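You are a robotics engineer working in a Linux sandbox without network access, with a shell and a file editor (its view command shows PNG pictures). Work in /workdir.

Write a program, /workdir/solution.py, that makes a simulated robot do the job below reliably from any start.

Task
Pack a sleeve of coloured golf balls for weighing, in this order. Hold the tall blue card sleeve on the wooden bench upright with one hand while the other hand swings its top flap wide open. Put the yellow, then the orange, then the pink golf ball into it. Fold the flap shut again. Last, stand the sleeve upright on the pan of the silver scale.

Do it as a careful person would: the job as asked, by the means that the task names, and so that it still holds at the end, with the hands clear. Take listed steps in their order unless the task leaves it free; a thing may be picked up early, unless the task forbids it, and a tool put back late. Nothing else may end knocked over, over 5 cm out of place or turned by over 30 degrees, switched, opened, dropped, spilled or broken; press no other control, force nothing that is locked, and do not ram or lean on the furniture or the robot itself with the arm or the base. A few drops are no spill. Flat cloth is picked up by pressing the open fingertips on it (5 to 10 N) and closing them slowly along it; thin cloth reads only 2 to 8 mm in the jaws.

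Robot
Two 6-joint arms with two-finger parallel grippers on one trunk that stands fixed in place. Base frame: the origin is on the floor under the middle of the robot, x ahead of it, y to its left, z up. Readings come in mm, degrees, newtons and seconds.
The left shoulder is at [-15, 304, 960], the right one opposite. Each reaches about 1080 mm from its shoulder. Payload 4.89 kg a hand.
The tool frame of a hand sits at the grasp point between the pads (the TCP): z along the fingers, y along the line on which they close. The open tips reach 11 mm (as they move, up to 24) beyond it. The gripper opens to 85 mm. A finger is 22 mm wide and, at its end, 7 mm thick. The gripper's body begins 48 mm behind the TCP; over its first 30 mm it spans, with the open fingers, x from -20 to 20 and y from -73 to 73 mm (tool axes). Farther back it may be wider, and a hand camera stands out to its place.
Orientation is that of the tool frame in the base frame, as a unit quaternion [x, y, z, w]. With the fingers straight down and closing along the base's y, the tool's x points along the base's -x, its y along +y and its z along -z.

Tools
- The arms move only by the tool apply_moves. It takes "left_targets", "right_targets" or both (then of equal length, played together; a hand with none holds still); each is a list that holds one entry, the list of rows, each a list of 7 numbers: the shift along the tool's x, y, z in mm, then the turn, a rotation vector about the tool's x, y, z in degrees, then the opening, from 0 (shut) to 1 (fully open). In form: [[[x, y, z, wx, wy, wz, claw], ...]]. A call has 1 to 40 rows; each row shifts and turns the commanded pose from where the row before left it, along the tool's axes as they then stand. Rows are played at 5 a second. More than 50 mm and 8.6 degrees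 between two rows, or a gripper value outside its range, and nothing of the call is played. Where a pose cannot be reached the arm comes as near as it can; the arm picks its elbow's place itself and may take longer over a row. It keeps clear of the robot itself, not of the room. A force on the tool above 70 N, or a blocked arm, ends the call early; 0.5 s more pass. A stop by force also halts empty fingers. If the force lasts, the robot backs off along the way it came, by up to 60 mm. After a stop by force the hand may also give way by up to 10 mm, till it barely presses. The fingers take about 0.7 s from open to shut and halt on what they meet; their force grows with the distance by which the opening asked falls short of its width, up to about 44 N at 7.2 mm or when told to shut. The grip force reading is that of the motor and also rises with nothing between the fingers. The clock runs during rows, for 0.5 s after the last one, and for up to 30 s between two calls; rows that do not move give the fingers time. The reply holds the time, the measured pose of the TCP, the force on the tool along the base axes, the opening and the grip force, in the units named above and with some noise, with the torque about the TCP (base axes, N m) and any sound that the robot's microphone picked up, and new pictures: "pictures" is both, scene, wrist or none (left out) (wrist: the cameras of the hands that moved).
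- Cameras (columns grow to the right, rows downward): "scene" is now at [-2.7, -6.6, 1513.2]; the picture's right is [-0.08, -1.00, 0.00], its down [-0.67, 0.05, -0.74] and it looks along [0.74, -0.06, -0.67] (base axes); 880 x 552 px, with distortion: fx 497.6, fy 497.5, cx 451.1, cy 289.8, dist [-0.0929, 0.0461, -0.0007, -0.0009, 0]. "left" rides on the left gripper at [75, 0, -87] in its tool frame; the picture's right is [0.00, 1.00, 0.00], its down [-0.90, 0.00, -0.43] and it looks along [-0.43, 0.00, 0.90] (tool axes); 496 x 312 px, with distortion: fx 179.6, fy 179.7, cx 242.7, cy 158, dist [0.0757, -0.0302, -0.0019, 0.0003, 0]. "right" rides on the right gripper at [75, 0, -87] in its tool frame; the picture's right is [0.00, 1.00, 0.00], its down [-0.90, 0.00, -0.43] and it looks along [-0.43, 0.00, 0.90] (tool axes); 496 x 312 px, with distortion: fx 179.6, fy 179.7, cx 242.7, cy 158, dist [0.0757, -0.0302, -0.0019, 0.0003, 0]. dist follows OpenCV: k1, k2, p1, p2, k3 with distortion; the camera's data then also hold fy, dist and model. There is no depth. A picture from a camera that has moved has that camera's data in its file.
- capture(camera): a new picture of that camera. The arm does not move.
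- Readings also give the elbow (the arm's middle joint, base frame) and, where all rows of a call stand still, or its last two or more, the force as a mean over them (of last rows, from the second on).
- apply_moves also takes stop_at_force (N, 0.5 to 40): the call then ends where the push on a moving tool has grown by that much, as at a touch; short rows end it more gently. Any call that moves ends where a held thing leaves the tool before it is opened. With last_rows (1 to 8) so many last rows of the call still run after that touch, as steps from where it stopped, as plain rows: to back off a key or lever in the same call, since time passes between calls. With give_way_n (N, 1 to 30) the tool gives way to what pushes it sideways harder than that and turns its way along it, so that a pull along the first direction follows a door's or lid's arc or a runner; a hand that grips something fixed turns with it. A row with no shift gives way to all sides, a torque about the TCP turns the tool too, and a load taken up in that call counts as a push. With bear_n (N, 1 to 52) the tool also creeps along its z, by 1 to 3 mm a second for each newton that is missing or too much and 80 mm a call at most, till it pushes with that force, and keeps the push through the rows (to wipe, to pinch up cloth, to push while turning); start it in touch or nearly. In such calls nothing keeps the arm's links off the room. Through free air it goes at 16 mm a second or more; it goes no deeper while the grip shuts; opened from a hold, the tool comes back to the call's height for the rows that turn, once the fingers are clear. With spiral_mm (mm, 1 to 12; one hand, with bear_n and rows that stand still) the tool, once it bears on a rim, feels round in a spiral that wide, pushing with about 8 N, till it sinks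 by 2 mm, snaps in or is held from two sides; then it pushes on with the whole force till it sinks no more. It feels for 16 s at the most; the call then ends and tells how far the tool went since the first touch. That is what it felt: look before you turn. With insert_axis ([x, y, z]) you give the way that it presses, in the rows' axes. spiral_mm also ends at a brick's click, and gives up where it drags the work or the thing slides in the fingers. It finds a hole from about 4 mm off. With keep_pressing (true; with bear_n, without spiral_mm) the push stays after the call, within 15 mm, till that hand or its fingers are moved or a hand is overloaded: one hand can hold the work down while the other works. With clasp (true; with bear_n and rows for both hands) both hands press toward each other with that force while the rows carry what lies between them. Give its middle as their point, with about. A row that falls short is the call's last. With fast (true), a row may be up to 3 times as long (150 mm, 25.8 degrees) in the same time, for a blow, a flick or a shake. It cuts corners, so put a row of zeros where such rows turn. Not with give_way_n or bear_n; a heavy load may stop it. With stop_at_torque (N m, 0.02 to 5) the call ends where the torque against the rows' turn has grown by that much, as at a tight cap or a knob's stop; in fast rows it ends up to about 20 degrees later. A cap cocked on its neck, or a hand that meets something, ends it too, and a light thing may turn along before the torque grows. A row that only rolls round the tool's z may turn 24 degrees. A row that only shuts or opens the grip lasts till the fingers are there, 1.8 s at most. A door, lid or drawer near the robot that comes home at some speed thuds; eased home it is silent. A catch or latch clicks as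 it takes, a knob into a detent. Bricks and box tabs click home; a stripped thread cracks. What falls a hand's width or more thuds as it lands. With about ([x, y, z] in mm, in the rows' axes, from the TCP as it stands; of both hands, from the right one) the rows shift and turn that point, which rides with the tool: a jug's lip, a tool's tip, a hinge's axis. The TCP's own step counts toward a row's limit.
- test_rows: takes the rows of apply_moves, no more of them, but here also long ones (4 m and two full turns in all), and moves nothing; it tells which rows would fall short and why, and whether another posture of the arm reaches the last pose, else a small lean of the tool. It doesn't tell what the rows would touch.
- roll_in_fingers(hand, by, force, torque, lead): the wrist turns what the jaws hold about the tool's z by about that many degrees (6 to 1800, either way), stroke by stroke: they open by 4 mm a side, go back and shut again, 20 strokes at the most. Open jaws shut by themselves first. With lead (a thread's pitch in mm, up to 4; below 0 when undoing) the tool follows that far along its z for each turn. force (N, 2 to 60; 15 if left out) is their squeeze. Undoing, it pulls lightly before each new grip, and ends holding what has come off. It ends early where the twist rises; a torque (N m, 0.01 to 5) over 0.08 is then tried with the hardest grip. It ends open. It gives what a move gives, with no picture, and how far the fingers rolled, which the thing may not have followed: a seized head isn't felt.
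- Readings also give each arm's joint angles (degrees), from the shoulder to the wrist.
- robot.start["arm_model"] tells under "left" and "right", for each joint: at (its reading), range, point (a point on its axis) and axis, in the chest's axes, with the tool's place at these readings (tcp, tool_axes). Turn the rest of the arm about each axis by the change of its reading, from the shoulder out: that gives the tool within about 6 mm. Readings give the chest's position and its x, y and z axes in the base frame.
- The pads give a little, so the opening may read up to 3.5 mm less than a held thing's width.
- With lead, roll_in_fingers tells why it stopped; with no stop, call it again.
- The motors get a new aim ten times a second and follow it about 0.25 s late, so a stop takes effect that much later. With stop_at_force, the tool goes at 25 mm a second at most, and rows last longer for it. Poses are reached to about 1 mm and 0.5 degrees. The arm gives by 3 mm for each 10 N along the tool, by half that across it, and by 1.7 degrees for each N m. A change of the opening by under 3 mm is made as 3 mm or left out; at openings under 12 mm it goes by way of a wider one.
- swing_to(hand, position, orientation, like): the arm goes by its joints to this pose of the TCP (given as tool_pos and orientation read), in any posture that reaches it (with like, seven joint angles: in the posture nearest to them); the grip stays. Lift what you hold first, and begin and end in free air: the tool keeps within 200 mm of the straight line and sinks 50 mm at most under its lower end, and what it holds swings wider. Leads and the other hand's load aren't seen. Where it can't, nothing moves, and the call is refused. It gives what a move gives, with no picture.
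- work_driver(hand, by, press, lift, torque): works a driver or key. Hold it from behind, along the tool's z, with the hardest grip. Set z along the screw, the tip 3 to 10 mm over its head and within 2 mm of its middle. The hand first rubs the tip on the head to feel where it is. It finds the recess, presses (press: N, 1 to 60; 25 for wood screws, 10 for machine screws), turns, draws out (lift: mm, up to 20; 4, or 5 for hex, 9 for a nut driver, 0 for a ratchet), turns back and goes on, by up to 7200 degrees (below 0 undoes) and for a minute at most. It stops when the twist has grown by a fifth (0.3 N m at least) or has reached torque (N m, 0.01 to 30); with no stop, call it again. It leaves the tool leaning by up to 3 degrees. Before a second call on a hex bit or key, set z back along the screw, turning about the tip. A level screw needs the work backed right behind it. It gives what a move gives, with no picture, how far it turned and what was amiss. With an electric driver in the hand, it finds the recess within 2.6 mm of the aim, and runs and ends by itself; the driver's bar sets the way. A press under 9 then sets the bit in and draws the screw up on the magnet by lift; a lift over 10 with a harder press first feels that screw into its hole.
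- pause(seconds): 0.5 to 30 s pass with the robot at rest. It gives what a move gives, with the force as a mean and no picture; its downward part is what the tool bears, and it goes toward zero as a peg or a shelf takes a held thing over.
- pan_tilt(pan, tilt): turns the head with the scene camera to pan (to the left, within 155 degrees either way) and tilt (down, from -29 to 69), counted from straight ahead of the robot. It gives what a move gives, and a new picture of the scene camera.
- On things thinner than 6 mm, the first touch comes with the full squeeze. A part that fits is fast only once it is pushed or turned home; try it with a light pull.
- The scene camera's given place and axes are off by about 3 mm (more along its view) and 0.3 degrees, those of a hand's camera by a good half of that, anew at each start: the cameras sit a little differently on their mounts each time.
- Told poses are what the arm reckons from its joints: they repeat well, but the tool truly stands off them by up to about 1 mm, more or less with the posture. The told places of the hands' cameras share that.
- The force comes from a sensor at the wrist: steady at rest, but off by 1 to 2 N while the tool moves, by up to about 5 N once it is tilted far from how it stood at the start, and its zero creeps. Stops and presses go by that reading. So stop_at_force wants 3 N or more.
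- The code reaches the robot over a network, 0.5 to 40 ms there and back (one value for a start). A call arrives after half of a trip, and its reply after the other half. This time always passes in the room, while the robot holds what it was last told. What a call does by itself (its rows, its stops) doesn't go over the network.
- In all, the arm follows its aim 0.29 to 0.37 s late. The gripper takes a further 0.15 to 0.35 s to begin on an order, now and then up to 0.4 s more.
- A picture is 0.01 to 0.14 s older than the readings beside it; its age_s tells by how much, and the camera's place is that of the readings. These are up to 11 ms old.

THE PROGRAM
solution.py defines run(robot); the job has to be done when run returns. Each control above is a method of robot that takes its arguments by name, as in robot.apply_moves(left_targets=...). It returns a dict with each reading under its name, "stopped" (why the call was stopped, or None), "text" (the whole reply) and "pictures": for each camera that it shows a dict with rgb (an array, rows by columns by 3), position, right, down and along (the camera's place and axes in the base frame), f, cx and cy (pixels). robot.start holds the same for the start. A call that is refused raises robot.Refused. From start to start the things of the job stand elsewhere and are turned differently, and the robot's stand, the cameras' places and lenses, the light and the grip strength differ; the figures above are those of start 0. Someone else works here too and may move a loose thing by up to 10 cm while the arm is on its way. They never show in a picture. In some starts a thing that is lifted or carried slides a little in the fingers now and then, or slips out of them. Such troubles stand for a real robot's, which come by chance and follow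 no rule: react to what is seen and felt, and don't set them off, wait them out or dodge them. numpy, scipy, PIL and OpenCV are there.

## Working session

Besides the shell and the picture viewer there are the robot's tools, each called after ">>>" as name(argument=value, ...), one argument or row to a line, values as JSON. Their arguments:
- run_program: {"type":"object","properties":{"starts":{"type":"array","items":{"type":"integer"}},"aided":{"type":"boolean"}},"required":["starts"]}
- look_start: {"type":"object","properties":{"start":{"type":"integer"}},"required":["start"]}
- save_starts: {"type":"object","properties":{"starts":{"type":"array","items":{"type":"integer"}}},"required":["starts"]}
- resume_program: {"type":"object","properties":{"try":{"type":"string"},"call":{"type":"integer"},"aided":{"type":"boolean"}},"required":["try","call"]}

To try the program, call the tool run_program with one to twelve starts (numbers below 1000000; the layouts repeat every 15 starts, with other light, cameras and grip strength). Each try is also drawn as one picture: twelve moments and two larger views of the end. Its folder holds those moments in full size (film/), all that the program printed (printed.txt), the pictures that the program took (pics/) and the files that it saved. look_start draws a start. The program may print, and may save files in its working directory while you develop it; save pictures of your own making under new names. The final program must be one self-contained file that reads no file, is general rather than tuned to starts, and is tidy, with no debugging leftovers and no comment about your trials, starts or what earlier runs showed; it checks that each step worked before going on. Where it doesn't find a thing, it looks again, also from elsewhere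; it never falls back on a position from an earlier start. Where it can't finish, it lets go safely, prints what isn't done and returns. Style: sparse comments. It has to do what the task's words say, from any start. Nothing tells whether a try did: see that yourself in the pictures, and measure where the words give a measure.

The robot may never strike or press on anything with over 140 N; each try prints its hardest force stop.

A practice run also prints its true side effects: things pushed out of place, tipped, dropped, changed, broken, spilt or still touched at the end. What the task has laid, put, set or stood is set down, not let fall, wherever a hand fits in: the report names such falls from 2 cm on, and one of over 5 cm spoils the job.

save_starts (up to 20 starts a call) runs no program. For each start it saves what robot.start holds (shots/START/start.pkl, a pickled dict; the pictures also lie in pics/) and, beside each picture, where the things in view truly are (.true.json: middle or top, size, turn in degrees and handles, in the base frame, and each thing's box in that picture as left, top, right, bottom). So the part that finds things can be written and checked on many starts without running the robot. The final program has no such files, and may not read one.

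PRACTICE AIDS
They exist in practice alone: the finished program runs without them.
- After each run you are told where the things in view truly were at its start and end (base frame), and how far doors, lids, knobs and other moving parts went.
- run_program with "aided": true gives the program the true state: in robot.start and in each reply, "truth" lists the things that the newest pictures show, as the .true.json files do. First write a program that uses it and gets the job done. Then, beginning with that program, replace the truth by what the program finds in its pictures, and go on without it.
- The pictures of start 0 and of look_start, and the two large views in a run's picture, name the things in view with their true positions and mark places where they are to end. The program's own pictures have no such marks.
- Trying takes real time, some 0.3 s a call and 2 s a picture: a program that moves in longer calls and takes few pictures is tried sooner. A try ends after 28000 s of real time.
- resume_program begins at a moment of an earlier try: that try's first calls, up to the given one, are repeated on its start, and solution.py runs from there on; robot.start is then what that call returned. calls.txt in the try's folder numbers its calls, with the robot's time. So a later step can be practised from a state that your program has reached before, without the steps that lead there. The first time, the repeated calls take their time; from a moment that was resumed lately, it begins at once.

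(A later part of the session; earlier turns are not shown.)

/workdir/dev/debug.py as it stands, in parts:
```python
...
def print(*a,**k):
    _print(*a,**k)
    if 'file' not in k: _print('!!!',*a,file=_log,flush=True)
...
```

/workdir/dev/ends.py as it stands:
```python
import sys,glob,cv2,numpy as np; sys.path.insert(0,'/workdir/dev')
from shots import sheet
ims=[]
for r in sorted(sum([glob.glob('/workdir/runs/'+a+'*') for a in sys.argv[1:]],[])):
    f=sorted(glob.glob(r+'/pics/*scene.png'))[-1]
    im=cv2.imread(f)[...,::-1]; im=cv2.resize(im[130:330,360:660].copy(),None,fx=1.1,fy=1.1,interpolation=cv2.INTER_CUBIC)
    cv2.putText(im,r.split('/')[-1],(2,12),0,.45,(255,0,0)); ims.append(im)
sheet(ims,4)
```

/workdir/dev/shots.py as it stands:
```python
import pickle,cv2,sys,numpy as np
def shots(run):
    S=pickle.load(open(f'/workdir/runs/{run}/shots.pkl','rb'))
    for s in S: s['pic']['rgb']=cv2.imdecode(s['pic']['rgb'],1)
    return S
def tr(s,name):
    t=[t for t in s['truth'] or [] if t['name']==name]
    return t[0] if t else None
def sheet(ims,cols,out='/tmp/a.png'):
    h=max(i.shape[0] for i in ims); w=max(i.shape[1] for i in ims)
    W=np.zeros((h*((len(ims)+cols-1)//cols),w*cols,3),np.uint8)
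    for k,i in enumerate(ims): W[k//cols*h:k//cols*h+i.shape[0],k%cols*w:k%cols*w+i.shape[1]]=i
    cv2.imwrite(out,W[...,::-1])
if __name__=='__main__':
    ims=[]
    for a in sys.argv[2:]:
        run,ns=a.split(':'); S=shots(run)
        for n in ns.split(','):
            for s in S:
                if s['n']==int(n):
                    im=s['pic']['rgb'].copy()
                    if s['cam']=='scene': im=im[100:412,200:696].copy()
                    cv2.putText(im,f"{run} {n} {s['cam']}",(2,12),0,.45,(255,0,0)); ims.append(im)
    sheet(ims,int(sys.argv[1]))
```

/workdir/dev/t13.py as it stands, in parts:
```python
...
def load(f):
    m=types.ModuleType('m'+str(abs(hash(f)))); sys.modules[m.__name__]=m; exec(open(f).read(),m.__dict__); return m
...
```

>>> run_program(
  starts=[480012,91213,7274,650415,233341,818177,54033,372724,906305,129981,700507,41513],
)

```text
start 480012: the program ran to its end; ended at 171 s after 109 calls; force stops 0; side effects: none; picture: runs/035_start480012/film.png
truly, at the start (base frame, mm): ball sleeve middle [720.0, -295.0, 966.0], turned 65.0 degrees; sleeve end flap middle [724.0, -297.0, 1052.0], turned to 44.8 degrees (shut 0.0, open 150.0); golf ball middle [719.0, 77.0, 935.0], turned -100.0 degrees; golf ball middle [719.0, 180.0, 935.0], turned -110.0 degrees; golf ball middle [719.0, 283.0, 935.0], turned -79.0 degrees; kitchen scale pan top [808.0, -120.0, 918.0], turned -90.0 degrees
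truly, at the end (base frame, mm): ball sleeve middle [814.0, -113.0, 984.0], turned 60.0 degrees; sleeve end flap middle [811.0, -111.0, 1051.0], turned to -0.0 degrees (shut 0.0, open 150.0); kitchen scale pan top [808.0, -120.0, 918.0], turned -90.0 degrees; kitchen scale tare button middle [704.0, -175.0, 919.0], slid to -0.0 (shut 0.0, open 2.0); kitchen scale middle [790.0, -120.0, 909.0], turned -90.0 degrees; ink pad middle [895.0, -275.0, 908.0], turned -90.0 degrees; rubber stamp middle [870.0, -380.0, 939.0], turned -99.0 degrees; label printer power button middle [990.0, -50.0, 983.0], slid to -0.0 (shut 0.0, open 2.0); marker pen middle [1030.0, -250.0, 909.0], turned 102.0 degrees; golf ball middle [821.0, 77.0, 935.0], turned -112.0 degrees; golf ball middle [770.0, 129.0, 935.0], turned -107.0 degrees; sphere case hook middle [703.0, 494.0, 930.0], turned to 0.0 degrees (shut 0.0, open 60.0); label printer middle [1080.0, -21.0, 965.0], turned -94.0 degrees; sphere case lid middle [748.0, 460.0, 957.0], turned to -0.0 degrees (shut 0.0, open 110.0)
truly, parts that move: sleeve end flap turns from 0 (shut) to 150 (open) degrees: 44.8 at the start, -0 to 150 on the way, -0 at the end; sphere case hook turns from 0 (shut) to 60 (open) degrees: 0 at the start, 0 to 0 on the way, 0 at the end; sphere case lid turns from 0 (shut) to 110 (open) degrees: -0 at the start, -0 to -0 on the way, -0 at the end; kitchen scale tare button slides from 0 (shut) to 2 (open) mm: -0 at the start, -0 to -0 on the way, -0 at the end; right test bench drawer slides from 0 (shut) to 415 (open) mm: 0 at the start, 0 to 0 on the way, 0 at the end; label printer power button slides from 0 (shut) to 2 (open) mm: -0 at the start, -0 to -0 on the way, -0 at the end; left test bench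 drawer slides from 0 (shut) to 415 (open) mm: 0 at the start, 0 to 0 on the way, 0 at the end

start 91213: the program ran to its end; ended at 206 s after 124 calls; force stops 0; side effects: none; picture: runs/035_start91213/film.png
truly, at the start (base frame, mm): ball sleeve middle [691.0, -265.0, 966.0], turned 98.0 degrees; sleeve end flap middle [695.0, -264.0, 1052.0], turned to 44.8 degrees (shut 0.0, open 150.0); golf ball middle [719.0, 77.0, 935.0], turned -100.0 degrees; golf ball middle [719.0, 180.0, 935.0], turned -110.0 degrees; golf ball middle [719.0, 283.0, 935.0], turned -79.0 degrees; kitchen scale pan top [808.0, -120.0, 918.0], turned -90.0 degrees
truly, at the end (base frame, mm): ball sleeve middle [816.0, -121.0, 984.0], turned -120.0 degrees; sleeve end flap middle [819.0, -123.0, 1051.0], turned to -0.0 degrees (shut 0.0, open 150.0); kitchen scale pan top [808.0, -120.0, 918.0], turned -90.0 degrees; kitchen scale tare button middle [704.0, -175.0, 919.0], slid to -0.0 (shut 0.0, open 2.0); kitchen scale middle [790.0, -120.0, 909.0], turned -90.0 degrees; ink pad middle [895.0, -275.0, 908.0], turned -90.0 degrees; rubber stamp middle [870.0, -380.0, 939.0], turned -99.0 degrees; label printer power button middle [990.0, -50.0, 983.0], slid to -0.0 (shut 0.0, open 2.0); marker pen middle [1030.0, -250.0, 909.0], turned 102.0 degrees; golf ball middle [822.0, 77.0, 935.0], turned -112.0 degrees; golf ball middle [770.0, 129.0, 935.0], turned -107.0 degrees; sphere case hook middle [703.0, 494.0, 930.0], turned to 0.0 degrees (shut 0.0, open 60.0); label printer middle [1080.0, -21.0, 965.0], turned -94.0 degrees; sphere case lid middle [748.0, 460.0, 957.0], turned to -0.0 degrees (shut 0.0, open 110.0)
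truly, parts that move: sleeve end flap turns from 0 (shut) to 150 (open) degrees: 44.8 at the start, -0 to 150 on the way, -0 at the end; sphere case hook turns from 0 (shut) to 60 (open) degrees: 0 at the start, 0 to 0 on the way, 0 at the end; sphere case lid turns from 0 (shut) to 110 (open) degrees: -0 at the start, -0 to -0 on the way, -0 at the end; kitchen scale tare button slides from 0 (shut) to 2 (open) mm: -0 at the start, -0 to -0 on the way, -0 at the end; label printer power button slides from 0 (shut) to 2 (open) mm: -0 at the start, -0 to -0 on the way, -0 at the end; right test bench drawer slides from 0 (shut) to 415 (open) mm: 0 at the start, 0 to 0 on the way, 0 at the end; left test bench drawer slides from 0 (shut) to 415 (open) mm: 0 at the start, 0 to 0 on the way, 0 at the end

start 7274: the program ran to its end; ended at 177 s after 109 calls; force stops 0; side effects: none; picture: runs/035_start7274/film.png
truly, at the start (base frame, mm): ball sleeve middle [654.0, -348.0, 966.0], turned 18.0 degrees; sleeve end flap middle [655.0, -352.0, 1052.0], turned to 44.8 degrees (shut 0.0, open 150.0); golf ball middle [719.0, 78.0, 935.0], turned -100.0 degrees; golf ball middle [719.0, 180.0, 935.0], turned -110.0 degrees; golf ball middle [719.0, 283.0, 935.0], turned -79.0 degrees; kitchen scale pan top [808.0, -120.0, 918.0], turned -90.0 degrees
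truly, at the end (base frame, mm): ball sleeve middle [810.0, -113.0, 984.0], turned 60.0 degrees; sleeve end flap middle [807.0, -111.0, 1051.0], turned to -0.0 degrees (shut 0.0, open 150.0); kitchen scale pan top [808.0, -120.0, 918.0], turned -90.0 degrees; kitchen scale tare button middle [704.0, -175.0, 919.0], slid to -0.0 (shut 0.0, open 2.0); kitchen scale middle [790.0, -120.0, 909.0], turned -90.0 degrees; ink pad middle [895.0, -275.0, 908.0], turned -90.0 degrees; rubber stamp middle [870.0, -380.0, 939.0], turned -99.0 degrees; label printer power button middle [990.0, -49.0, 983.0], slid to -0.0 (shut 0.0, open 2.0); marker pen middle [1030.0, -250.0, 909.0], turned 102.0 degrees; golf ball middle [822.0, 78.0, 935.0], turned -112.0 degrees; golf ball middle [770.0, 129.0, 935.0], turned -107.0 degrees; sphere case hook middle [703.0, 494.0, 930.0], turned to 0.0 degrees (shut 0.0, open 60.0); label printer middle [1080.0, -20.0, 965.0], turned -94.0 degrees; sphere case lid middle [748.0, 460.0, 957.0], turned to -0.0 degrees (shut 0.0, open 110.0)
truly, parts that move: sleeve end flap turns from 0 (shut) to 150 (open) degrees: 44.8 at the start, -0 to 150 on the way, -0 at the end; sphere case hook turns from 0 (shut) to 60 (open) degrees: 0 at the start, 0 to 0 on the way, 0 at the end; sphere case lid turns from 0 (shut) to 110 (open) degrees: -0 at the start, -0 to -0 on the way, -0 at the end; kitchen scale tare button slides from 0 (shut) to 2 (open) mm: -0 at the start, -0 to -0 on the way, -0 at the end; right test bench drawer slides from 0 (shut) to 415 (open) mm: 0 at the start, 0 to 0 on the way, 0 at the end; label printer power button slides from 0 (shut) to 2 (open) mm: -0 at the start, -0 to -0 on the way, -0 at the end; left test bench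 drawer slides from 0 (shut) to 415 (open) mm: 0 at the start, 0 to 0 on the way, 0 at the end

start 650415: the program ran to its end; ended at 205 s after 124 calls; force stops 0; side effects: none; picture: runs/035_start650415/film.png
truly, at the start (base frame, mm): ball sleeve middle [642.0, -273.0, 966.0], turned -82.0 degrees; sleeve end flap middle [638.0, -273.0, 1052.0], turned to 44.8 degrees (shut 0.0, open 150.0); golf ball middle [669.0, 78.0, 935.0], turned -100.0 degrees; golf ball middle [669.0, 180.0, 935.0], turned -110.0 degrees; golf ball middle [669.0, 283.0, 935.0], turned -79.0 degrees; kitchen scale pan top [758.0, -120.0, 918.0], turned -90.0 degrees
truly, at the end (base frame, mm): ball sleeve middle [751.0, -117.0, 984.0], turned 60.0 degrees; sleeve end flap middle [748.0, -115.0, 1051.0], turned to -0.0 degrees (shut 0.0, open 150.0); kitchen scale pan top [758.0, -120.0, 918.0], turned -90.0 degrees; kitchen scale tare button middle [654.0, -175.0, 919.0], slid to -0.0 (shut 0.0, open 2.0); kitchen scale middle [740.0, -120.0, 909.0], turned -90.0 degrees; ink pad middle [845.0, -275.0, 908.0], turned -90.0 degrees; rubber stamp middle [820.0, -380.0, 939.0], turned -99.0 degrees; label printer power button middle [940.0, -49.0, 983.0], slid to -0.0 (shut 0.0, open 2.0); marker pen middle [980.0, -250.0, 909.0], turned 102.0 degrees; golf ball middle [771.0, 78.0, 935.0], turned -112.0 degrees; sphere case hook middle [653.0, 494.0, 930.0], turned to 0.0 degrees (shut 0.0, open 60.0); sphere case lid middle [698.0, 460.0, 957.0], turned to -0.0 degrees (shut 0.0, open 110.0); tester lever middle [775.0, 631.0, 1183.0], turned to -0.0 degrees (shut 0.0, open 55.0); golf ball middle [720.0, 129.0, 935.0], turned -107.0 degrees;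 reference sphere case middle [700.0, 460.0, 915.0], turned 90.0 degrees; label printer middle [1030.0, -20.0, 965.0], turned -94.0 degrees
truly, parts that move: sleeve end flap turns from 0 (shut) to 150 (open) degrees: 44.8 at the start, -0 to 150 on the way, -0 at the end; sphere case hook turns from 0 (shut) to 60 (open) degrees: 0 at the start, 0 to 0 on the way, 0 at the end; sphere case lid turns from 0 (shut) to 110 (open) degrees: -0 at the start, -0 to -0 on the way, -0 at the end; tester lever turns from 0 (shut) to 55 (open) degrees: -0 at the start, -0 to -0 on the way, -0 at the end; kitchen scale tare button slides from 0 (shut) to 2 (open) mm: -0 at the start, -0 to -0 on the way, -0 at the end; label printer power button slides from 0 (shut) to 2 (open) mm: -0 at the start, -0 to -0 on the way, -0 at the end; right test bench drawer slides from 0 (shut) to 415 (open) mm: 0 at the start, 0 to 0 on the way, 0 at the end; left test bench drawer slides from 0 (shut) to 415 (open) mm: 0 at the start, 0 to 0 on the way, 0 at the end

start 233341: the program ran to its end; ended at 201 s after 124 calls; force stops 0; side effects: none; picture: runs/035_start233341/film.png
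truly, at the start (base frame, mm): ball sleeve middle [634.0, -296.0, 966.0], turned -49.0 degrees; sleeve end flap middle [631.0, -298.0, 1052.0], turned to 44.8 degrees (shut 0.0, open 150.0); golf ball middle [619.0, 128.0, 935.0], turned -100.0 degrees; golf ball middle [619.0, 230.0, 935.0], turned -110.0 degrees; golf ball middle [619.0, 333.0, 935.0], turned -79.0 degrees; kitchen scale pan top [708.0, -70.0, 918.0], turned -90.0 degrees
truly, at the end (base frame, mm): ball sleeve middle [708.0, -72.0, 984.0], turned 60.0 degrees; sleeve end flap middle [705.0, -71.0, 1051.0], turned to -0.0 degrees (shut 0.0, open 150.0); kitchen scale pan top [708.0, -70.0, 918.0], turned -90.0 degrees; kitchen scale tare button middle [604.0, -125.0, 919.0], slid to -0.0 (shut 0.0, open 2.0); kitchen scale middle [690.0, -70.0, 909.0], turned -90.0 degrees; ink pad middle [795.0, -225.0, 908.0], turned -90.0 degrees; rubber stamp middle [770.0, -330.0, 939.0], turned -99.0 degrees; label printer power button middle [890.0, 1.0, 983.0], slid to -0.0 (shut 0.0, open 2.0); sphere case hook middle [603.0, 544.0, 930.0], turned to 0.0 degrees (shut 0.0, open 60.0); sphere case lid middle [648.0, 510.0, 957.0], turned to -0.0 degrees (shut 0.0, open 110.0); marker pen middle [930.0, -200.0, 909.0], turned 102.0 degrees; tester lever middle [725.0, 680.0, 1183.0], turned to -0.0 degrees (shut 0.0, open 55.0); golf ball middle [721.0, 128.0, 935.0], turned -112.0 degrees; reference sphere case middle [650.0, 510.0, 915.0], turned 90.0 degrees; golf ball middle [670.0, 179.0, 935.0], turned -107.0 degrees; golf ball middle [670.0, 282.0, 935.0], turned -82.0 degrees
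truly, parts that move: sleeve end flap turns from 0 (shut) to 150 (open) degrees: 44.8 at the start, -0 to 150 on the way, -0 at the end; sphere case hook turns from 0 (shut) to 60 (open) degrees: 0 at the start, 0 to 0 on the way, 0 at the end; sphere case lid turns from 0 (shut) to 110 (open) degrees: -0 at the start, -0 to -0 on the way, -0 at the end; tester lever turns from 0 (shut) to 55 (open) degrees: -0 at the start, -0 to -0 on the way, -0 at the end; kitchen scale tare button slides from 0 (shut) to 2 (open) mm: -0 at the start, -0 to -0 on the way, -0 at the end; right test bench drawer slides from 0 (shut) to 415 (open) mm: 0 at the start, 0 to 0 on the way, 0 at the end; label printer power button slides from 0 (shut) to 2 (open) mm: -0 at the start, -0 to -0 on the way, -0 at the end; left test bench drawer slides from 0 (shut) to 415 (open) mm: 0 at the start, 0 to 0 on the way, 0 at the end

start 818177: the program ran to its end; ended at 205 s after 124 calls; force stops 0; side effects: none; picture: runs/035_start818177/film.png
truly, at the start (base frame, mm): ball sleeve middle [589.0, -266.0, 966.0], turned 87.0 degrees; sleeve end flap middle [593.0, -266.0, 1052.0], turned to 44.8 degrees (shut 0.0, open 150.0); golf ball middle [619.0, 77.0, 935.0], turned -100.0 degrees; golf ball middle [619.0, 180.0, 935.0], turned -110.0 degrees; golf ball middle [619.0, 283.0, 935.0], turned -79.0 degrees; kitchen scale pan top [708.0, -120.0, 918.0], turned -90.0 degrees; kitchen scale tare button middle [604.0, -175.0, 919.0], slid to -0.0 (shut 0.0, open 2.0)
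truly, at the end (base frame, mm): ball sleeve middle [702.0, -118.0, 984.0], turned -120.0 degrees; sleeve end flap middle [705.0, -120.0, 1051.0], turned to -0.0 degrees (shut 0.0, open 150.0); kitchen scale pan top [708.0, -120.0, 918.0], turned -90.0 degrees; kitchen scale tare button middle [604.0, -175.0, 919.0], slid to -0.0 (shut 0.0, open 2.0); kitchen scale middle [690.0, -120.0, 909.0], turned -90.0 degrees; ink pad middle [795.0, -275.0, 908.0], turned -90.0 degrees; rubber stamp middle [770.0, -380.0, 939.0], turned -99.0 degrees; label printer power button middle [890.0, -50.0, 983.0], slid to -0.0 (shut 0.0, open 2.0); sphere case hook middle [603.0, 494.0, 930.0], turned to 0.0 degrees (shut 0.0, open 60.0); tester lever middle [725.0, 630.0, 1183.0], turned to -0.0 degrees (shut 0.0, open 55.0); sphere case lid middle [648.0, 460.0, 957.0], turned to -0.0 degrees (shut 0.0, open 110.0); marker pen middle [930.0, -250.0, 909.0], turned 102.0 degrees; golf ball middle [722.0, 77.0, 935.0], turned -112.0 degrees; reference sphere case middle [650.0, 460.0, 915.0], turned 90.0 degrees; golf ball middle [671.0, 128.0, 935.0], turned -108.0 degrees; label printer middle [980.0, -21.0, 965.0], turned -94.0 degrees
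truly, parts that move: sleeve end flap turns from 0 (shut) to 150 (open) degrees: 44.8 at the start, -0 to 149.5 on the way, -0 at the end; kitchen scale tare button slides from 0 (shut) to 2 (open) mm: -0 at the start, -0 to -0 on the way, -0 at the end; sphere case hook turns from 0 (shut) to 60 (open) degrees: 0 at the start, 0 to 0 on the way, 0 at the end; tester lever turns from 0 (shut) to 55 (open) degrees: -0 at the start, -0 to -0 on the way, -0 at the end; sphere case lid turns from 0 (shut) to 110 (open) degrees: -0 at the start, -0 to -0 on the way, -0 at the end; label printer power button slides from 0 (shut) to 2 (open) mm: -0 at the start, -0 to -0 on the way, -0 at the end; right test bench drawer slides from 0 (shut) to 415 (open) mm: 0 at the start, 0 to 0 on the way, 0 at the end; left test bench drawer slides from 0 (shut) to 415 (open) mm: 0 at the start, 0 to 0 on the way, 0 at the end

start 54033: the program ran to its end; ended at 179 s after 109 calls; force stops 0; side effects: none; picture: runs/035_start54033/film.png
truly, at the start (base frame, mm): ball sleeve middle [638.0, -480.0, 966.0], turned 10.0 degrees; sleeve end flap middle [639.0, -484.0, 1052.0], turned to 44.8 degrees (shut 0.0, open 150.0); golf ball middle [669.0, 28.0, 935.0], turned -100.0 degrees; golf ball middle [669.0, 130.0, 935.0], turned -110.0 degrees; golf ball middle [669.0, 233.0, 935.0], turned -79.0 degrees; kitchen scale pan top [758.0, -170.0, 918.0], turned -90.0 degrees; golf ball middle [720.0, 79.0, 935.0], turned -107.0 degrees
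truly, at the end (base frame, mm): ball sleeve middle [761.0, -165.0, 984.0], turned 60.0 degrees; sleeve end flap middle [757.0, -163.0, 1051.0], turned to -0.0 degrees (shut 0.0, open 150.0); kitchen scale pan top [758.0, -170.0, 918.0], turned -90.0 degrees; kitchen scale tare button middle [654.0, -225.0, 919.0], slid to -0.0 (shut 0.0, open 2.0); kitchen scale middle [740.0, -170.0, 909.0], turned -90.0 degrees; ink pad middle [845.0, -325.0, 908.0], turned -90.0 degrees; rubber stamp middle [820.0, -430.0, 939.0], turned -99.0 degrees; label printer power button middle [941.0, -99.0, 983.0], slid to -0.0 (shut 0.0, open 2.0); marker pen middle [980.0, -300.0, 909.0], turned 102.0 degrees; golf ball middle [771.0, 28.0, 935.0], turned -112.0 degrees; sphere case hook middle [653.0, 444.0, 930.0], turned to 0.0 degrees (shut 0.0, open 60.0); tester lever middle [775.0, 581.0, 1183.0], turned to -0.0 degrees (shut 0.0, open 55.0); sphere case lid middle [698.0, 410.0, 957.0], turned to -0.0 degrees (shut 0.0, open 110.0); golf ball middle [720.0, 79.0, 935.0], turned -107.0 degrees; reference sphere case middle [700.0, 410.0, 915.0], turned 90.0 degrees; label printer middle [1030.0, -70.0, 965.0], turned -94.0 degrees
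truly, parts that move: sleeve end flap turns from 0 (shut) to 150 (open) degrees: 44.8 at the start, -0 to 148 on the way, -0 at the end; tester lever turns from 0 (shut) to 55 (open) degrees: -0 at the start, -0 to -0 on the way, -0 at the end; sphere case hook turns from 0 (shut) to 60 (open) degrees: 0 at the start, 0 to 0 on the way, 0 at the end; sphere case lid turns from 0 (shut) to 110 (open) degrees: -0 at the start, -0 to -0 on the way, -0 at the end; kitchen scale tare button slides from 0 (shut) to 2 (open) mm: -0 at the start, -0 to -0 on the way, -0 at the end; right test bench drawer slides from 0 (shut) to 415 (open) mm: 0 at the start, 0 to 0 on the way, 0 at the end; label printer power button slides from 0 (shut) to 2 (open) mm: -0 at the start, -0 to -0 on the way, -0 at the end; left test bench drawer slides from 0 (shut) to 415 (open) mm: 0 at the start, 0 to 0 on the way, 0 at the end

start 372724: the program ran to its end; ended at 177 s after 109 calls; force stops 0; side effects: none; picture: runs/035_start372724/film.png
truly, at the start (base frame, mm): ball sleeve middle [592.0, -391.0, 966.0], turned 36.0 degrees; sleeve end flap middle [594.0, -394.0, 1052.0], turned to 44.8 degrees (shut 0.0, open 150.0); golf ball middle [619.0, 78.0, 935.0], turned -100.0 degrees; golf ball middle [619.0, 180.0, 935.0], turned -110.0 degrees; golf ball middle [619.0, 283.0, 935.0], turned -79.0 degrees; kitchen scale pan top [708.0, -120.0, 918.0], turned -90.0 degrees; kitchen scale tare button middle [604.0, -175.0, 919.0], slid to -0.0 (shut 0.0, open 2.0); golf ball middle [670.0, 129.0, 935.0], turned -107.0 degrees; kitchen scale middle [690.0, -120.0, 909.0], turned -90.0 degrees
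truly, at the end (base frame, mm): ball sleeve middle [711.0, -119.0, 984.0], turned 60.0 degrees; sleeve end flap middle [708.0, -117.0, 1051.0], turned to -0.0 degrees (shut 0.0, open 150.0); kitchen scale pan top [708.0, -120.0, 918.0], turned -90.0 degrees; kitchen scale tare button middle [604.0, -175.0, 919.0], slid to -0.0 (shut 0.0, open 2.0); kitchen scale middle [690.0, -120.0, 909.0], turned -90.0 degrees; ink pad middle [795.0, -275.0, 908.0], turned -90.0 degrees; rubber stamp middle [770.0, -380.0, 939.0], turned -99.0 degrees; label printer power button middle [890.0, -49.0, 983.0], slid to -0.0 (shut 0.0, open 2.0); sphere case hook middle [603.0, 494.0, 930.0], turned to 0.0 degrees (shut 0.0, open 60.0); tester lever middle [725.0, 630.0, 1183.0], turned to -0.0 degrees (shut 0.0, open 55.0); sphere case lid middle [648.0, 460.0, 957.0], turned to -0.0 degrees (shut 0.0, open 110.0); marker pen middle [930.0, -250.0, 909.0], turned 102.0 degrees; golf ball middle [721.0, 78.0, 935.0], turned -112.0 degrees; reference sphere case middle [650.0, 460.0, 915.0], turned 90.0 degrees; golf ball middle [670.0, 129.0, 935.0], turned -107.0 degrees; label printer middle [980.0, -20.0, 965.0], turned -94.0 degrees
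truly, parts that move: sleeve end flap turns from 0 (shut) to 150 (open) degrees: 44.8 at the start, -0 to 150 on the way, -0 at the end; kitchen scale tare button slides from 0 (shut) to 2 (open) mm: -0 at the start, -0 to -0 on the way, -0 at the end; sphere case hook turns from 0 (shut) to 60 (open) degrees: 0 at the start, 0 to 0 on the way, 0 at the end; tester lever turns from 0 (shut) to 55 (open) degrees: -0 at the start, -0 to -0 on the way, -0 at the end; sphere case lid turns from 0 (shut) to 110 (open) degrees: -0 at the start, -0 to -0 on the way, -0 at the end; right test bench drawer slides from 0 (shut) to 415 (open) mm: 0 at the start, 0 to 0 on the way, 0 at the end; label printer power button slides from 0 (shut) to 2 (open) mm: -0 at the start, -0 to -0 on the way, -0 at the end; left test bench drawer slides from 0 (shut) to 415 (open) mm: 0 at the start, 0 to 0 on the way, 0 at the end

start 906305: the program ran to its end; ended at 180 s after 109 calls; force stops 0; side effects: none; picture: runs/035_start906305/film.png
truly, at the start (base frame, mm): ball sleeve middle [700.0, -388.0, 966.0], turned 25.0 degrees; sleeve end flap middle [702.0, -391.0, 1052.0], turned to 44.8 degrees (shut 0.0, open 150.0); golf ball middle [619.0, 128.0, 935.0], turned -100.0 degrees; golf ball middle [619.0, 230.0, 935.0], turned -110.0 degrees; golf ball middle [619.0, 333.0, 935.0], turned -79.0 degrees; kitchen scale pan top [708.0, -70.0, 918.0], turned -90.0 degrees
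truly, at the end (base frame, mm): ball sleeve middle [707.0, -64.0, 984.0], turned 60.0 degrees; sleeve end flap middle [704.0, -62.0, 1051.0], turned to -0.0 degrees (shut 0.0, open 150.0); kitchen scale pan top [708.0, -70.0, 918.0], turned -90.0 degrees; kitchen scale tare button middle [604.0, -125.0, 919.0], slid to -0.0 (shut 0.0, open 2.0); kitchen scale middle [690.0, -70.0, 909.0], turned -90.0 degrees; ink pad middle [795.0, -225.0, 908.0], turned -90.0 degrees; rubber stamp middle [770.0, -330.0, 939.0], turned -99.0 degrees; label printer power button middle [890.0, 1.0, 983.0], slid to -0.0 (shut 0.0, open 2.0); sphere case hook middle [603.0, 544.0, 930.0], turned to 0.0 degrees (shut 0.0, open 60.0); marker pen middle [930.0, -200.0, 909.0], turned 102.0 degrees; sphere case lid middle [648.0, 510.0, 957.0], turned to -0.0 degrees (shut 0.0, open 110.0); golf ball middle [721.0, 128.0, 935.0], turned -112.0 degrees; tester lever middle [725.0, 680.0, 1183.0], turned to -0.0 degrees (shut 0.0, open 55.0); reference sphere case middle [650.0, 510.0, 915.0], turned 90.0 degrees; golf ball middle [670.0, 179.0, 935.0], turned -107.0 degrees; label printer middle [980.0, 30.0, 965.0], turned -94.0 degrees
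truly, parts that move: sleeve end flap turns from 0 (shut) to 150 (open) degrees: 44.8 at the start, -0 to 150 on the way, -0 at the end; sphere case hook turns from 0 (shut) to 60 (open) degrees: 0 at the start, 0 to 0 on the way, 0 at the end; sphere case lid turns from 0 (shut) to 110 (open) degrees: -0 at the start, -0 to -0 on the way, -0 at the end; tester lever turns from 0 (shut) to 55 (open) degrees: -0 at the start, -0 to -0 on the way, -0 at the end; kitchen scale tare button slides from 0 (shut) to 2 (open) mm: -0 at the start, -0 to -0 on the way, -0 at the end; right test bench drawer slides from 0 (shut) to 415 (open) mm: 0 at the start, 0 to 0 on the way, 0 at the end; desk lamp switch slides from 0 (shut) to 2 (open) mm: -0 at the start, -0 to -0 on the way, -0 at the end; label printer power button slides from 0 (shut) to 2 (open) mm: -0 at the start, -0 to -0 on the way, -0 at the end

start 129981: the program ran to its end; ended at 208 s after 125 calls; force stops 0; side effects: none; picture: runs/035_start129981/film.png
truly, at the start (base frame, mm): ball sleeve middle [640.0, -376.0, 966.0], turned 100.0 degrees; sleeve end flap middle [644.0, -375.0, 1052.0], turned to 44.8 degrees (shut 0.0, open 150.0); golf ball middle [619.0, 27.0, 935.0], turned -100.0 degrees; golf ball middle [619.0, 130.0, 935.0], turned -110.0 degrees; golf ball middle [619.0, 233.0, 935.0], turned -79.0 degrees; kitchen scale pan top [708.0, -170.0, 918.0], turned -90.0 degrees; kitchen scale tare button middle [604.0, -225.0, 919.0], slid to -0.0 (shut 0.0, open 2.0); golf ball middle [670.0, 79.0, 935.0], turned -107.0 degrees; blue sample tray middle [670.0, 130.0, 910.0], turned 90.0 degrees; golf ball middle [670.0, 181.0, 935.0], turned -82.0 degrees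; golf ball middle [721.0, 27.0, 935.0], turned -112.0 degrees
truly, at the end (base frame, mm): ball sleeve middle [712.0, -172.0, 984.0], turned -120.0 degrees; sleeve end flap middle [715.0, -174.0, 1051.0], turned to -0.0 degrees (shut 0.0, open 150.0); kitchen scale pan top [708.0, -170.0, 918.0], turned -90.0 degrees; kitchen scale tare button middle [604.0, -225.0, 919.0], slid to -0.0 (shut 0.0, open 2.0); kitchen scale middle [690.0, -170.0, 909.0], turned -90.0 degrees; ink pad middle [795.0, -325.0, 908.0], turned -90.0 degrees; rubber stamp middle [770.0, -430.0, 939.0], turned -99.0 degrees; tester lever middle [725.0, 580.0, 1183.0], turned to -0.0 degrees (shut 0.0, open 55.0); sphere case hook middle [603.0, 444.0, 930.0], turned to 0.0 degrees (shut 0.0, open 60.0); label printer power button middle [890.0, -100.0, 983.0], slid to -0.0 (shut 0.0, open 2.0); sphere case lid middle [648.0, 410.0, 957.0], turned to -0.0 degrees (shut 0.0, open 110.0); marker pen middle [930.0, -300.0, 909.0], turned 102.0 degrees; reference sphere case middle [650.0, 410.0, 915.0], turned 90.0 degrees; golf ball middle [722.0, 27.0, 935.0], turned -112.0 degrees; tester ram middle [770.0, 630.0, 1058.0], slid to -0.0 (shut 0.0, open 34.0); golf ball middle [670.0, 79.0, 935.0], turned -107.0 degrees
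truly, parts that move: sleeve end flap turns from 0 (shut) to 150 (open) degrees: 44.8 at the start, -0 to 150 on the way, -0 at the end; kitchen scale tare button slides from 0 (shut) to 2 (open) mm: -0 at the start, -0 to -0 on the way, -0 at the end; tester lever turns from 0 (shut) to 55 (open) degrees: -0 at the start, -0 to -0 on the way, -0 at the end; sphere case hook turns from 0 (shut) to 60 (open) degrees: 0 at the start, 0 to 0 on the way, 0 at the end; sphere case lid turns from 0 (shut) to 110 (open) degrees: -0 at the start, -0 to -0 on the way, -0 at the end; tester ram slides from 0 (shut) to 34 (open) mm: -0 at the start, -0 to -0 on the way, -0 at the end; right test bench drawer slides from 0 (shut) to 415 (open) mm: 0 at the start, 0 to 0 on the way, 0 at the end; label printer power button slides from 0 (shut) to 2 (open) mm: -0 at the start, -0 to -0 on the way, -0 at the end

start 700507: the program ran to its end; ended at 177 s after 109 calls; force stops 0; side effects: none; picture: runs/035_start700507/film.png
truly, at the start (base frame, mm): ball sleeve middle [672.0, -301.0, 966.0], turned 42.0 degrees; sleeve end flap middle [675.0, -304.0, 1052.0], turned to 44.8 degrees (shut 0.0, open 150.0); golf ball middle [669.0, 127.0, 935.0], turned -100.0 degrees; golf ball middle [669.0, 230.0, 935.0], turned -110.0 degrees; golf ball middle [669.0, 333.0, 935.0], turned -79.0 degrees; kitchen scale pan top [758.0, -70.0, 918.0], turned -90.0 degrees
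truly, at the end (base frame, mm): ball sleeve middle [770.0, -76.0, 984.0], turned 60.0 degrees; sleeve end flap middle [767.0, -74.0, 1051.0], turned to -0.0 degrees (shut 0.0, open 150.0); kitchen scale pan top [758.0, -70.0, 918.0], turned -90.0 degrees; kitchen scale tare button middle [654.0, -125.0, 919.0], slid to -0.0 (shut 0.0, open 2.0); kitchen scale middle [740.0, -70.0, 909.0], turned -90.0 degrees; ink pad middle [845.0, -225.0, 908.0], turned -90.0 degrees; rubber stamp middle [820.0, -330.0, 939.0], turned -99.0 degrees; label printer power button middle [940.0, 0.0, 983.0], slid to -0.0 (shut 0.0, open 2.0); marker pen middle [980.0, -200.0, 909.0], turned 102.0 degrees; golf ball middle [772.0, 127.0, 935.0], turned -112.0 degrees; sphere case hook middle [653.0, 544.0, 930.0], turned to 0.0 degrees (shut 0.0, open 60.0); sphere case lid middle [698.0, 510.0, 957.0], turned to -0.0 degrees (shut 0.0, open 110.0); golf ball middle [720.0, 179.0, 935.0], turned -107.0 degrees; tester lever middle [775.0, 680.0, 1183.0], turned to -0.0 degrees (shut 0.0, open 55.0); label printer middle [1030.0, 29.0, 965.0], turned -94.0 degrees; reference sphere case middle [700.0, 510.0, 915.0], turned 90.0 degrees
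truly, parts that move: sleeve end flap turns from 0 (shut) to 150 (open) degrees: 44.8 at the start, -0 to 150 on the way, -0 at the end; sphere case hook turns from 0 (shut) to 60 (open) degrees: 0 at the start, 0 to 0 on the way, 0 at the end; sphere case lid turns from 0 (shut) to 110 (open) degrees: -0 at the start, -0 to -0 on the way, -0 at the end; tester lever turns from 0 (shut) to 55 (open) degrees: -0 at the start, -0 to -0 on the way, -0 at the end; kitchen scale tare button slides from 0 (shut) to 2 (open) mm: -0 at the start, -0 to -0 on the way, -0 at the end; right test bench drawer slides from 0 (shut) to 415 (open) mm: 0 at the start, 0 to 0 on the way, 0 at the end; label printer power button slides from 0 (shut) to 2 (open) mm: -0 at the start, -0 to -0 on the way, -0 at the end; left test bench drawer slides from 0 (shut) to 415 (open) mm: 0 at the start, 0 to 0 on the way, 0 at the end

start 41513: the program ran to its end; ended at 174 s after 109 calls; force stops 0; side effects: none; picture: runs/035_start41513/film.png
truly, at the start (base frame, mm): ball sleeve middle [576.0, -361.0, 966.0], turned 25.0 degrees; sleeve end flap middle [578.0, -364.0, 1052.0], turned to 44.8 degrees (shut 0.0, open 150.0); golf ball middle [619.0, 28.0, 935.0], turned -100.0 degrees; golf ball middle [619.0, 130.0, 935.0], turned -110.0 degrees; golf ball middle [619.0, 233.0, 935.0], turned -79.0 degrees; kitchen scale pan top [708.0, -170.0, 918.0], turned -90.0 degrees; golf ball middle [670.0, 79.0, 935.0], turned -107.0 degrees; kitchen scale tare button middle [604.0, -225.0, 919.0], slid to -0.0 (shut 0.0, open 2.0); golf ball middle [721.0, 28.0, 935.0], turned -112.0 degrees; blue sample tray middle [670.0, 130.0, 910.0], turned 90.0 degrees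; golf ball middle [670.0, 182.0, 935.0], turned -82.0 degrees
truly, at the end (base frame, mm): ball sleeve middle [712.0, -167.0, 984.0], turned 60.0 degrees; sleeve end flap middle [709.0, -165.0, 1051.0], turned to -0.0 degrees (shut 0.0, open 150.0); kitchen scale pan top [708.0, -170.0, 918.0], turned -90.0 degrees; kitchen scale tare button middle [604.0, -225.0, 919.0], slid to -0.0 (shut 0.0, open 2.0); kitchen scale middle [690.0, -170.0, 909.0], turned -90.0 degrees; ink pad middle [795.0, -325.0, 908.0], turned -90.0 degrees; rubber stamp middle [770.0, -430.0, 939.0], turned -99.0 degrees; tester lever middle [725.0, 580.0, 1183.0], turned to -0.0 degrees (shut 0.0, open 55.0); sphere case hook middle [603.0, 444.0, 930.0], turned to 0.0 degrees (shut 0.0, open 60.0); marker pen middle [930.0, -300.0, 909.0], turned 102.0 degrees; sphere case lid middle [648.0, 410.0, 957.0], turned to -0.0 degrees (shut 0.0, open 110.0); golf ball middle [721.0, 28.0, 935.0], turned -112.0 degrees; reference sphere case middle [650.0, 410.0, 915.0], turned 90.0 degrees; golf ball middle [670.0, 79.0, 935.0], turned -107.0 degrees; label printer middle [980.0, -70.0, 965.0], turned -94.0 degrees; tester ram middle [770.0, 630.0, 1058.0], slid to -0.0 (shut 0.0, open 34.0)
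truly, parts that move: sleeve end flap turns from 0 (shut) to 150 (open) degrees: 44.8 at the start, -0 to 150 on the way, -0 at the end; kitchen scale tare button slides from 0 (shut) to 2 (open) mm: -0 at the start, -0 to -0 on the way, -0 at the end; tester lever turns from 0 (shut) to 55 (open) degrees: -0 at the start, -0 to -0 on the way, -0 at the end; sphere case hook turns from 0 (shut) to 60 (open) degrees: 0 at the start, 0 to 0 on the way, 0 at the end; sphere case lid turns from 0 (shut) to 110 (open) degrees: -0 at the start, -0 to -0 on the way, -0 at the end; tester ram slides from 0 (shut) to 34 (open) mm: -0 at the start, -0 to -0 on the way, -0 at the end; right test bench drawer slides from 0 (shut) to 415 (open) mm: 0 at the start, 0 to 0 on the way, 0 at the end; label printer power button slides from 0 (shut) to 2 (open) mm: -0 at the start, -0 to -0 on the way, -0 at the end
```

>>> run_program(
  starts=[612309,88015,995006],
)

```text
start 612309: the program ran to its end; ended at 178 s after 109 calls; force stops 0; side effects: none; picture: runs/036_start612309/film.png
truly, at the start (base frame, mm): ball sleeve middle [668.0, -260.0, 966.0], turned -1.0 degrees; sleeve end flap middle [668.0, -264.0, 1052.0], turned to 44.8 degrees (shut 0.0, open 150.0); golf ball middle [619.0, 77.0, 935.0], turned -100.0 degrees; golf ball middle [619.0, 180.0, 935.0], turned -110.0 degrees; golf ball middle [619.0, 283.0, 935.0], turned -79.0 degrees; kitchen scale pan top [708.0, -120.0, 918.0], turned -90.0 degrees; kitchen scale tare button middle [604.0, -175.0, 919.0], slid to -0.0 (shut 0.0, open 2.0)
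truly, at the end (base frame, mm): ball sleeve middle [718.0, -123.0, 984.0], turned 60.0 degrees; sleeve end flap middle [715.0, -121.0, 1051.0], turned to -0.0 degrees (shut 0.0, open 150.0); kitchen scale pan top [708.0, -120.0, 918.0], turned -90.0 degrees; kitchen scale tare button middle [604.0, -175.0, 919.0], slid to -0.0 (shut 0.0, open 2.0); kitchen scale middle [690.0, -120.0, 909.0], turned -90.0 degrees; ink pad middle [795.0, -275.0, 908.0], turned -90.0 degrees; rubber stamp middle [770.0, -380.0, 939.0], turned -99.0 degrees; label printer power button middle [890.0, -50.0, 983.0], slid to -0.0 (shut 0.0, open 2.0); marker pen middle [930.0, -250.0, 909.0], turned 102.0 degrees; sphere case hook middle [603.0, 494.0, 930.0], turned to 0.0 degrees (shut 0.0, open 60.0); tester lever middle [725.0, 630.0, 1183.0], turned to -0.0 degrees (shut 0.0, open 55.0); sphere case lid middle [648.0, 460.0, 957.0], turned to -0.0 degrees (shut 0.0, open 110.0); golf ball middle [721.0, 77.0, 935.0], turned -112.0 degrees; reference sphere case middle [650.0, 460.0, 915.0], turned 90.0 degrees; golf ball middle [670.0, 129.0, 935.0], turned -108.0 degrees; label printer middle [980.0, -21.0, 965.0], turned -94.0 degrees
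truly, parts that move: sleeve end flap turns from 0 (shut) to 150 (open) degrees: 44.8 at the start, -0 to 150 on the way, -0 at the end; kitchen scale tare button slides from 0 (shut) to 2 (open) mm: -0 at the start, -0 to -0 on the way, -0 at the end; sphere case hook turns from 0 (shut) to 60 (open) degrees: 0 at the start, 0 to 0 on the way, 0 at the end; tester lever turns from 0 (shut) to 55 (open) degrees: -0 at the start, -0 to -0 on the way, -0 at the end; sphere case lid turns from 0 (shut) to 110 (open) degrees: -0 at the start, -0 to -0 on the way, -0 at the end; label printer power button slides from 0 (shut) to 2 (open) mm: -0 at the start, -0 to -0 on the way, -0 at the end; right test bench drawer slides from 0 (shut) to 415 (open) mm: 0 at the start, 0 to 0 on the way, 0 at the end; left test bench drawer slides from 0 (shut) to 415 (open) mm: 0 at the start, 0 to 0 on the way, 0 at the end

start 88015: the program ran to its end; ended at 203 s after 124 calls; force stops 0; side effects: none; picture: runs/036_start88015/film.png
truly, at the start (base frame, mm): ball sleeve middle [698.0, -342.0, 966.0], turned 83.0 degrees; sleeve end flap middle [702.0, -342.0, 1052.0], turned to 44.8 degrees (shut 0.0, open 150.0); golf ball middle [669.0, 127.0, 935.0], turned -100.0 degrees; golf ball middle [669.0, 230.0, 935.0], turned -110.0 degrees; golf ball middle [669.0, 333.0, 935.0], turned -79.0 degrees; kitchen scale pan top [758.0, -70.0, 918.0], turned -90.0 degrees; kitchen scale tare button middle [654.0, -125.0, 919.0], slid to -0.0 (shut 0.0, open 2.0)
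truly, at the end (base frame, mm): ball sleeve middle [768.0, -71.0, 984.0], turned -120.0 degrees; sleeve end flap middle [771.0, -73.0, 1051.0], turned to -0.0 degrees (shut 0.0, open 150.0); kitchen scale pan top [758.0, -70.0, 918.0], turned -90.0 degrees; kitchen scale tare button middle [654.0, -125.0, 919.0], slid to -0.0 (shut 0.0, open 2.0); kitchen scale middle [740.0, -70.0, 909.0], turned -90.0 degrees; ink pad middle [845.0, -225.0, 908.0], turned -90.0 degrees; rubber stamp middle [820.0, -330.0, 939.0], turned -99.0 degrees; label printer power button middle [940.0, 0.0, 983.0], slid to -0.0 (shut 0.0, open 2.0); marker pen middle [980.0, -200.0, 909.0], turned 102.0 degrees; golf ball middle [771.0, 127.0, 935.0], turned -112.0 degrees; sphere case hook middle [653.0, 544.0, 930.0], turned to 0.0 degrees (shut 0.0, open 60.0); sphere case lid middle [698.0, 510.0, 957.0], turned to -0.0 degrees (shut 0.0, open 110.0); golf ball middle [720.0, 179.0, 935.0], turned -107.0 degrees; tester lever middle [775.0, 680.0, 1183.0], turned to -0.0 degrees (shut 0.0, open 55.0); reference sphere case middle [700.0, 510.0, 915.0], turned 90.0 degrees; label printer middle [1030.0, 29.0, 965.0], turned -94.0 degrees
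truly, parts that move: sleeve end flap turns from 0 (shut) to 150 (open) degrees: 44.8 at the start, -0 to 150 on the way, -0 at the end; kitchen scale tare button slides from 0 (shut) to 2 (open) mm: -0 at the start, -0 to -0 on the way, -0 at the end; sphere case hook turns from 0 (shut) to 60 (open) degrees: 0 at the start, 0 to 0 on the way, 0 at the end; sphere case lid turns from 0 (shut) to 110 (open) degrees: -0 at the start, -0 to -0 on the way, -0 at the end; tester lever turns from 0 (shut) to 55 (open) degrees: -0 at the start, -0 to -0 on the way, -0 at the end; right test bench drawer slides from 0 (shut) to 415 (open) mm: 0 at the start, 0 to 0 on the way, 0 at the end; label printer power button slides from 0 (shut) to 2 (open) mm: -0 at the start, -0 to -0 on the way, -0 at the end; left test bench drawer slides from 0 (shut) to 415 (open) mm: 0 at the start, 0 to 0 on the way, 0 at the end

start 995006: the program ran to its end; ended at 201 s after 124 calls; force stops 0; side effects: none; picture: runs/036_start995006/film.png
truly, at the start (base frame, mm): ball sleeve middle [600.0, -491.0, 966.0], turned -19.0 degrees; sleeve end flap middle [599.0, -495.0, 1052.0], turned to 44.8 degrees (shut 0.0, open 150.0); golf ball middle [669.0, 28.0, 935.0], turned -100.0 degrees; golf ball middle [669.0, 130.0, 935.0], turned -110.0 degrees; golf ball middle [669.0, 233.0, 935.0], turned -79.0 degrees; kitchen scale pan top [758.0, -170.0, 918.0], turned -90.0 degrees; kitchen scale tare button middle [654.0, -225.0, 919.0], slid to -0.0 (shut 0.0, open 2.0)
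truly, at the end (base frame, mm): ball sleeve middle [759.0, -162.0, 984.0], turned 60.0 degrees; sleeve end flap middle [756.0, -160.0, 1051.0], turned to -0.0 degrees (shut 0.0, open 150.0); kitchen scale pan top [758.0, -170.0, 918.0], turned -90.0 degrees; kitchen scale tare button middle [654.0, -225.0, 919.0], slid to -0.0 (shut 0.0, open 2.0); kitchen scale middle [740.0, -170.0, 909.0], turned -90.0 degrees; ink pad middle [845.0, -325.0, 908.0], turned -90.0 degrees; rubber stamp middle [820.0, -430.0, 939.0], turned -99.0 degrees; label printer power button middle [941.0, -99.0, 983.0], slid to -0.0 (shut 0.0, open 2.0); marker pen middle [980.0, -300.0, 909.0], turned 102.0 degrees; golf ball middle [771.0, 28.0, 935.0], turned -112.0 degrees; sphere case hook middle [653.0, 444.0, 930.0], turned to 0.0 degrees (shut 0.0, open 60.0); tester lever middle [775.0, 581.0, 1183.0], turned to -0.0 degrees (shut 0.0, open 55.0); sphere case lid middle [698.0, 410.0, 957.0], turned to -0.0 degrees (shut 0.0, open 110.0); golf ball middle [720.0, 79.0, 935.0], turned -107.0 degrees; reference sphere case middle [700.0, 410.0, 915.0], turned 90.0 degrees; label printer middle [1030.0, -70.0, 965.0], turned -94.0 degrees
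truly, parts that move: sleeve end flap turns from 0 (shut) to 150 (open) degrees: 44.8 at the start, -0 to 150 on the way, -0 at the end; kitchen scale tare button slides from 0 (shut) to 2 (open) mm: -0 at the start, -0 to -0 on the way, -0 at the end; tester lever turns from 0 (shut) to 55 (open) degrees: -0 at the start, -0 to -0 on the way, -0 at the end; sphere case hook turns from 0 (shut) to 60 (open) degrees: 0 at the start, 0 to 0 on the way, 0 at the end; sphere case lid turns from 0 (shut) to 110 (open) degrees: -0 at the start, -0 to -0 on the way, -0 at the end; right test bench drawer slides from 0 (shut) to 415 (open) mm: 0 at the start, 0 to 0 on the way, 0 at the end; label printer power button slides from 0 (shut) to 2 (open) mm: -0 at the start, -0 to -0 on the way, -0 at the end; left test bench drawer slides from 0 (shut) to 415 (open) mm: 0 at the start, 0 to 0 on the way, 0 at the end
```

```bash
cd /workdir; python3 dev/ends.py 035 036; cp /tmp/a.png /tmp/ends.png; wc -c runs/03[56]*/printed.txt | tail -16
cat > /tmp/o.py <<'E'
import glob,cv2,numpy as np,json
rows=[]
for r in sorted(glob.glob('/workdir/runs/03[56]_*')):
    ims=[]
    for f in sorted(glob.glob(r+'/pics/*left.png'))[1:]:
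        j=json.load(open(f[:-4]+'.json')); tilt=np.degrees(np.arccos(-j['along'][2]))
        if abs(tilt-9.5)<2.5: ims.append(cv2.resize(cv2.imread(f)[90:270,150:330],(90,90),interpolation=cv2.INTER_AREA))
    print(r[14:],len(ims)); row=np.hstack((ims+[np.zeros((90,90,3),np.uint8)]*6)[:6]); cv2.putText(row,r.split('start')[-1],(2,11),0,.4,(0,0,255)); rows.append(row)
rows.append(0*rows[0]); cv2.imwrite('/tmp/order.png',np.hstack([np.vstack(rows[:8]),np.zeros((720,20,3),np.uint8),np.vstack(rows[8:16])]))
E
python3 /tmp/o.py; diff <(cut -d' ' -f4 runs/035_start129981/calls.txt) <(cut -d' ' -f4 runs/034_start3006/calls.txt)
```

```text
0 runs/035_start129981/printed.txt
0 runs/035_start233341/printed.txt
0 runs/035_start372724/printed.txt
0 runs/035_start41513/printed.txt
0 runs/035_start480012/printed.txt
0 runs/035_start54033/printed.txt
0 runs/035_start650415/printed.txt
0 runs/035_start700507/printed.txt
0 runs/035_start7274/printed.txt
0 runs/035_start818177/printed.txt
0 runs/035_start906305/printed.txt
0 runs/035_start91213/printed.txt
0 runs/036_start612309/printed.txt
0 runs/036_start88015/printed.txt
0 runs/036_start995006/printed.txt
0 total
035_start129981 6
035_start233341 6
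035_start372724 6
035_start41513 6
035_start480012 6
035_start54033 6
035_start650415 6
035_start700507 6
035_start7274 6
035_start818177 6
035_start906305 6
035_start91213 6
036_start612309 6
036_start88015 6
036_start995006 6
118d117
< apply_moves
```

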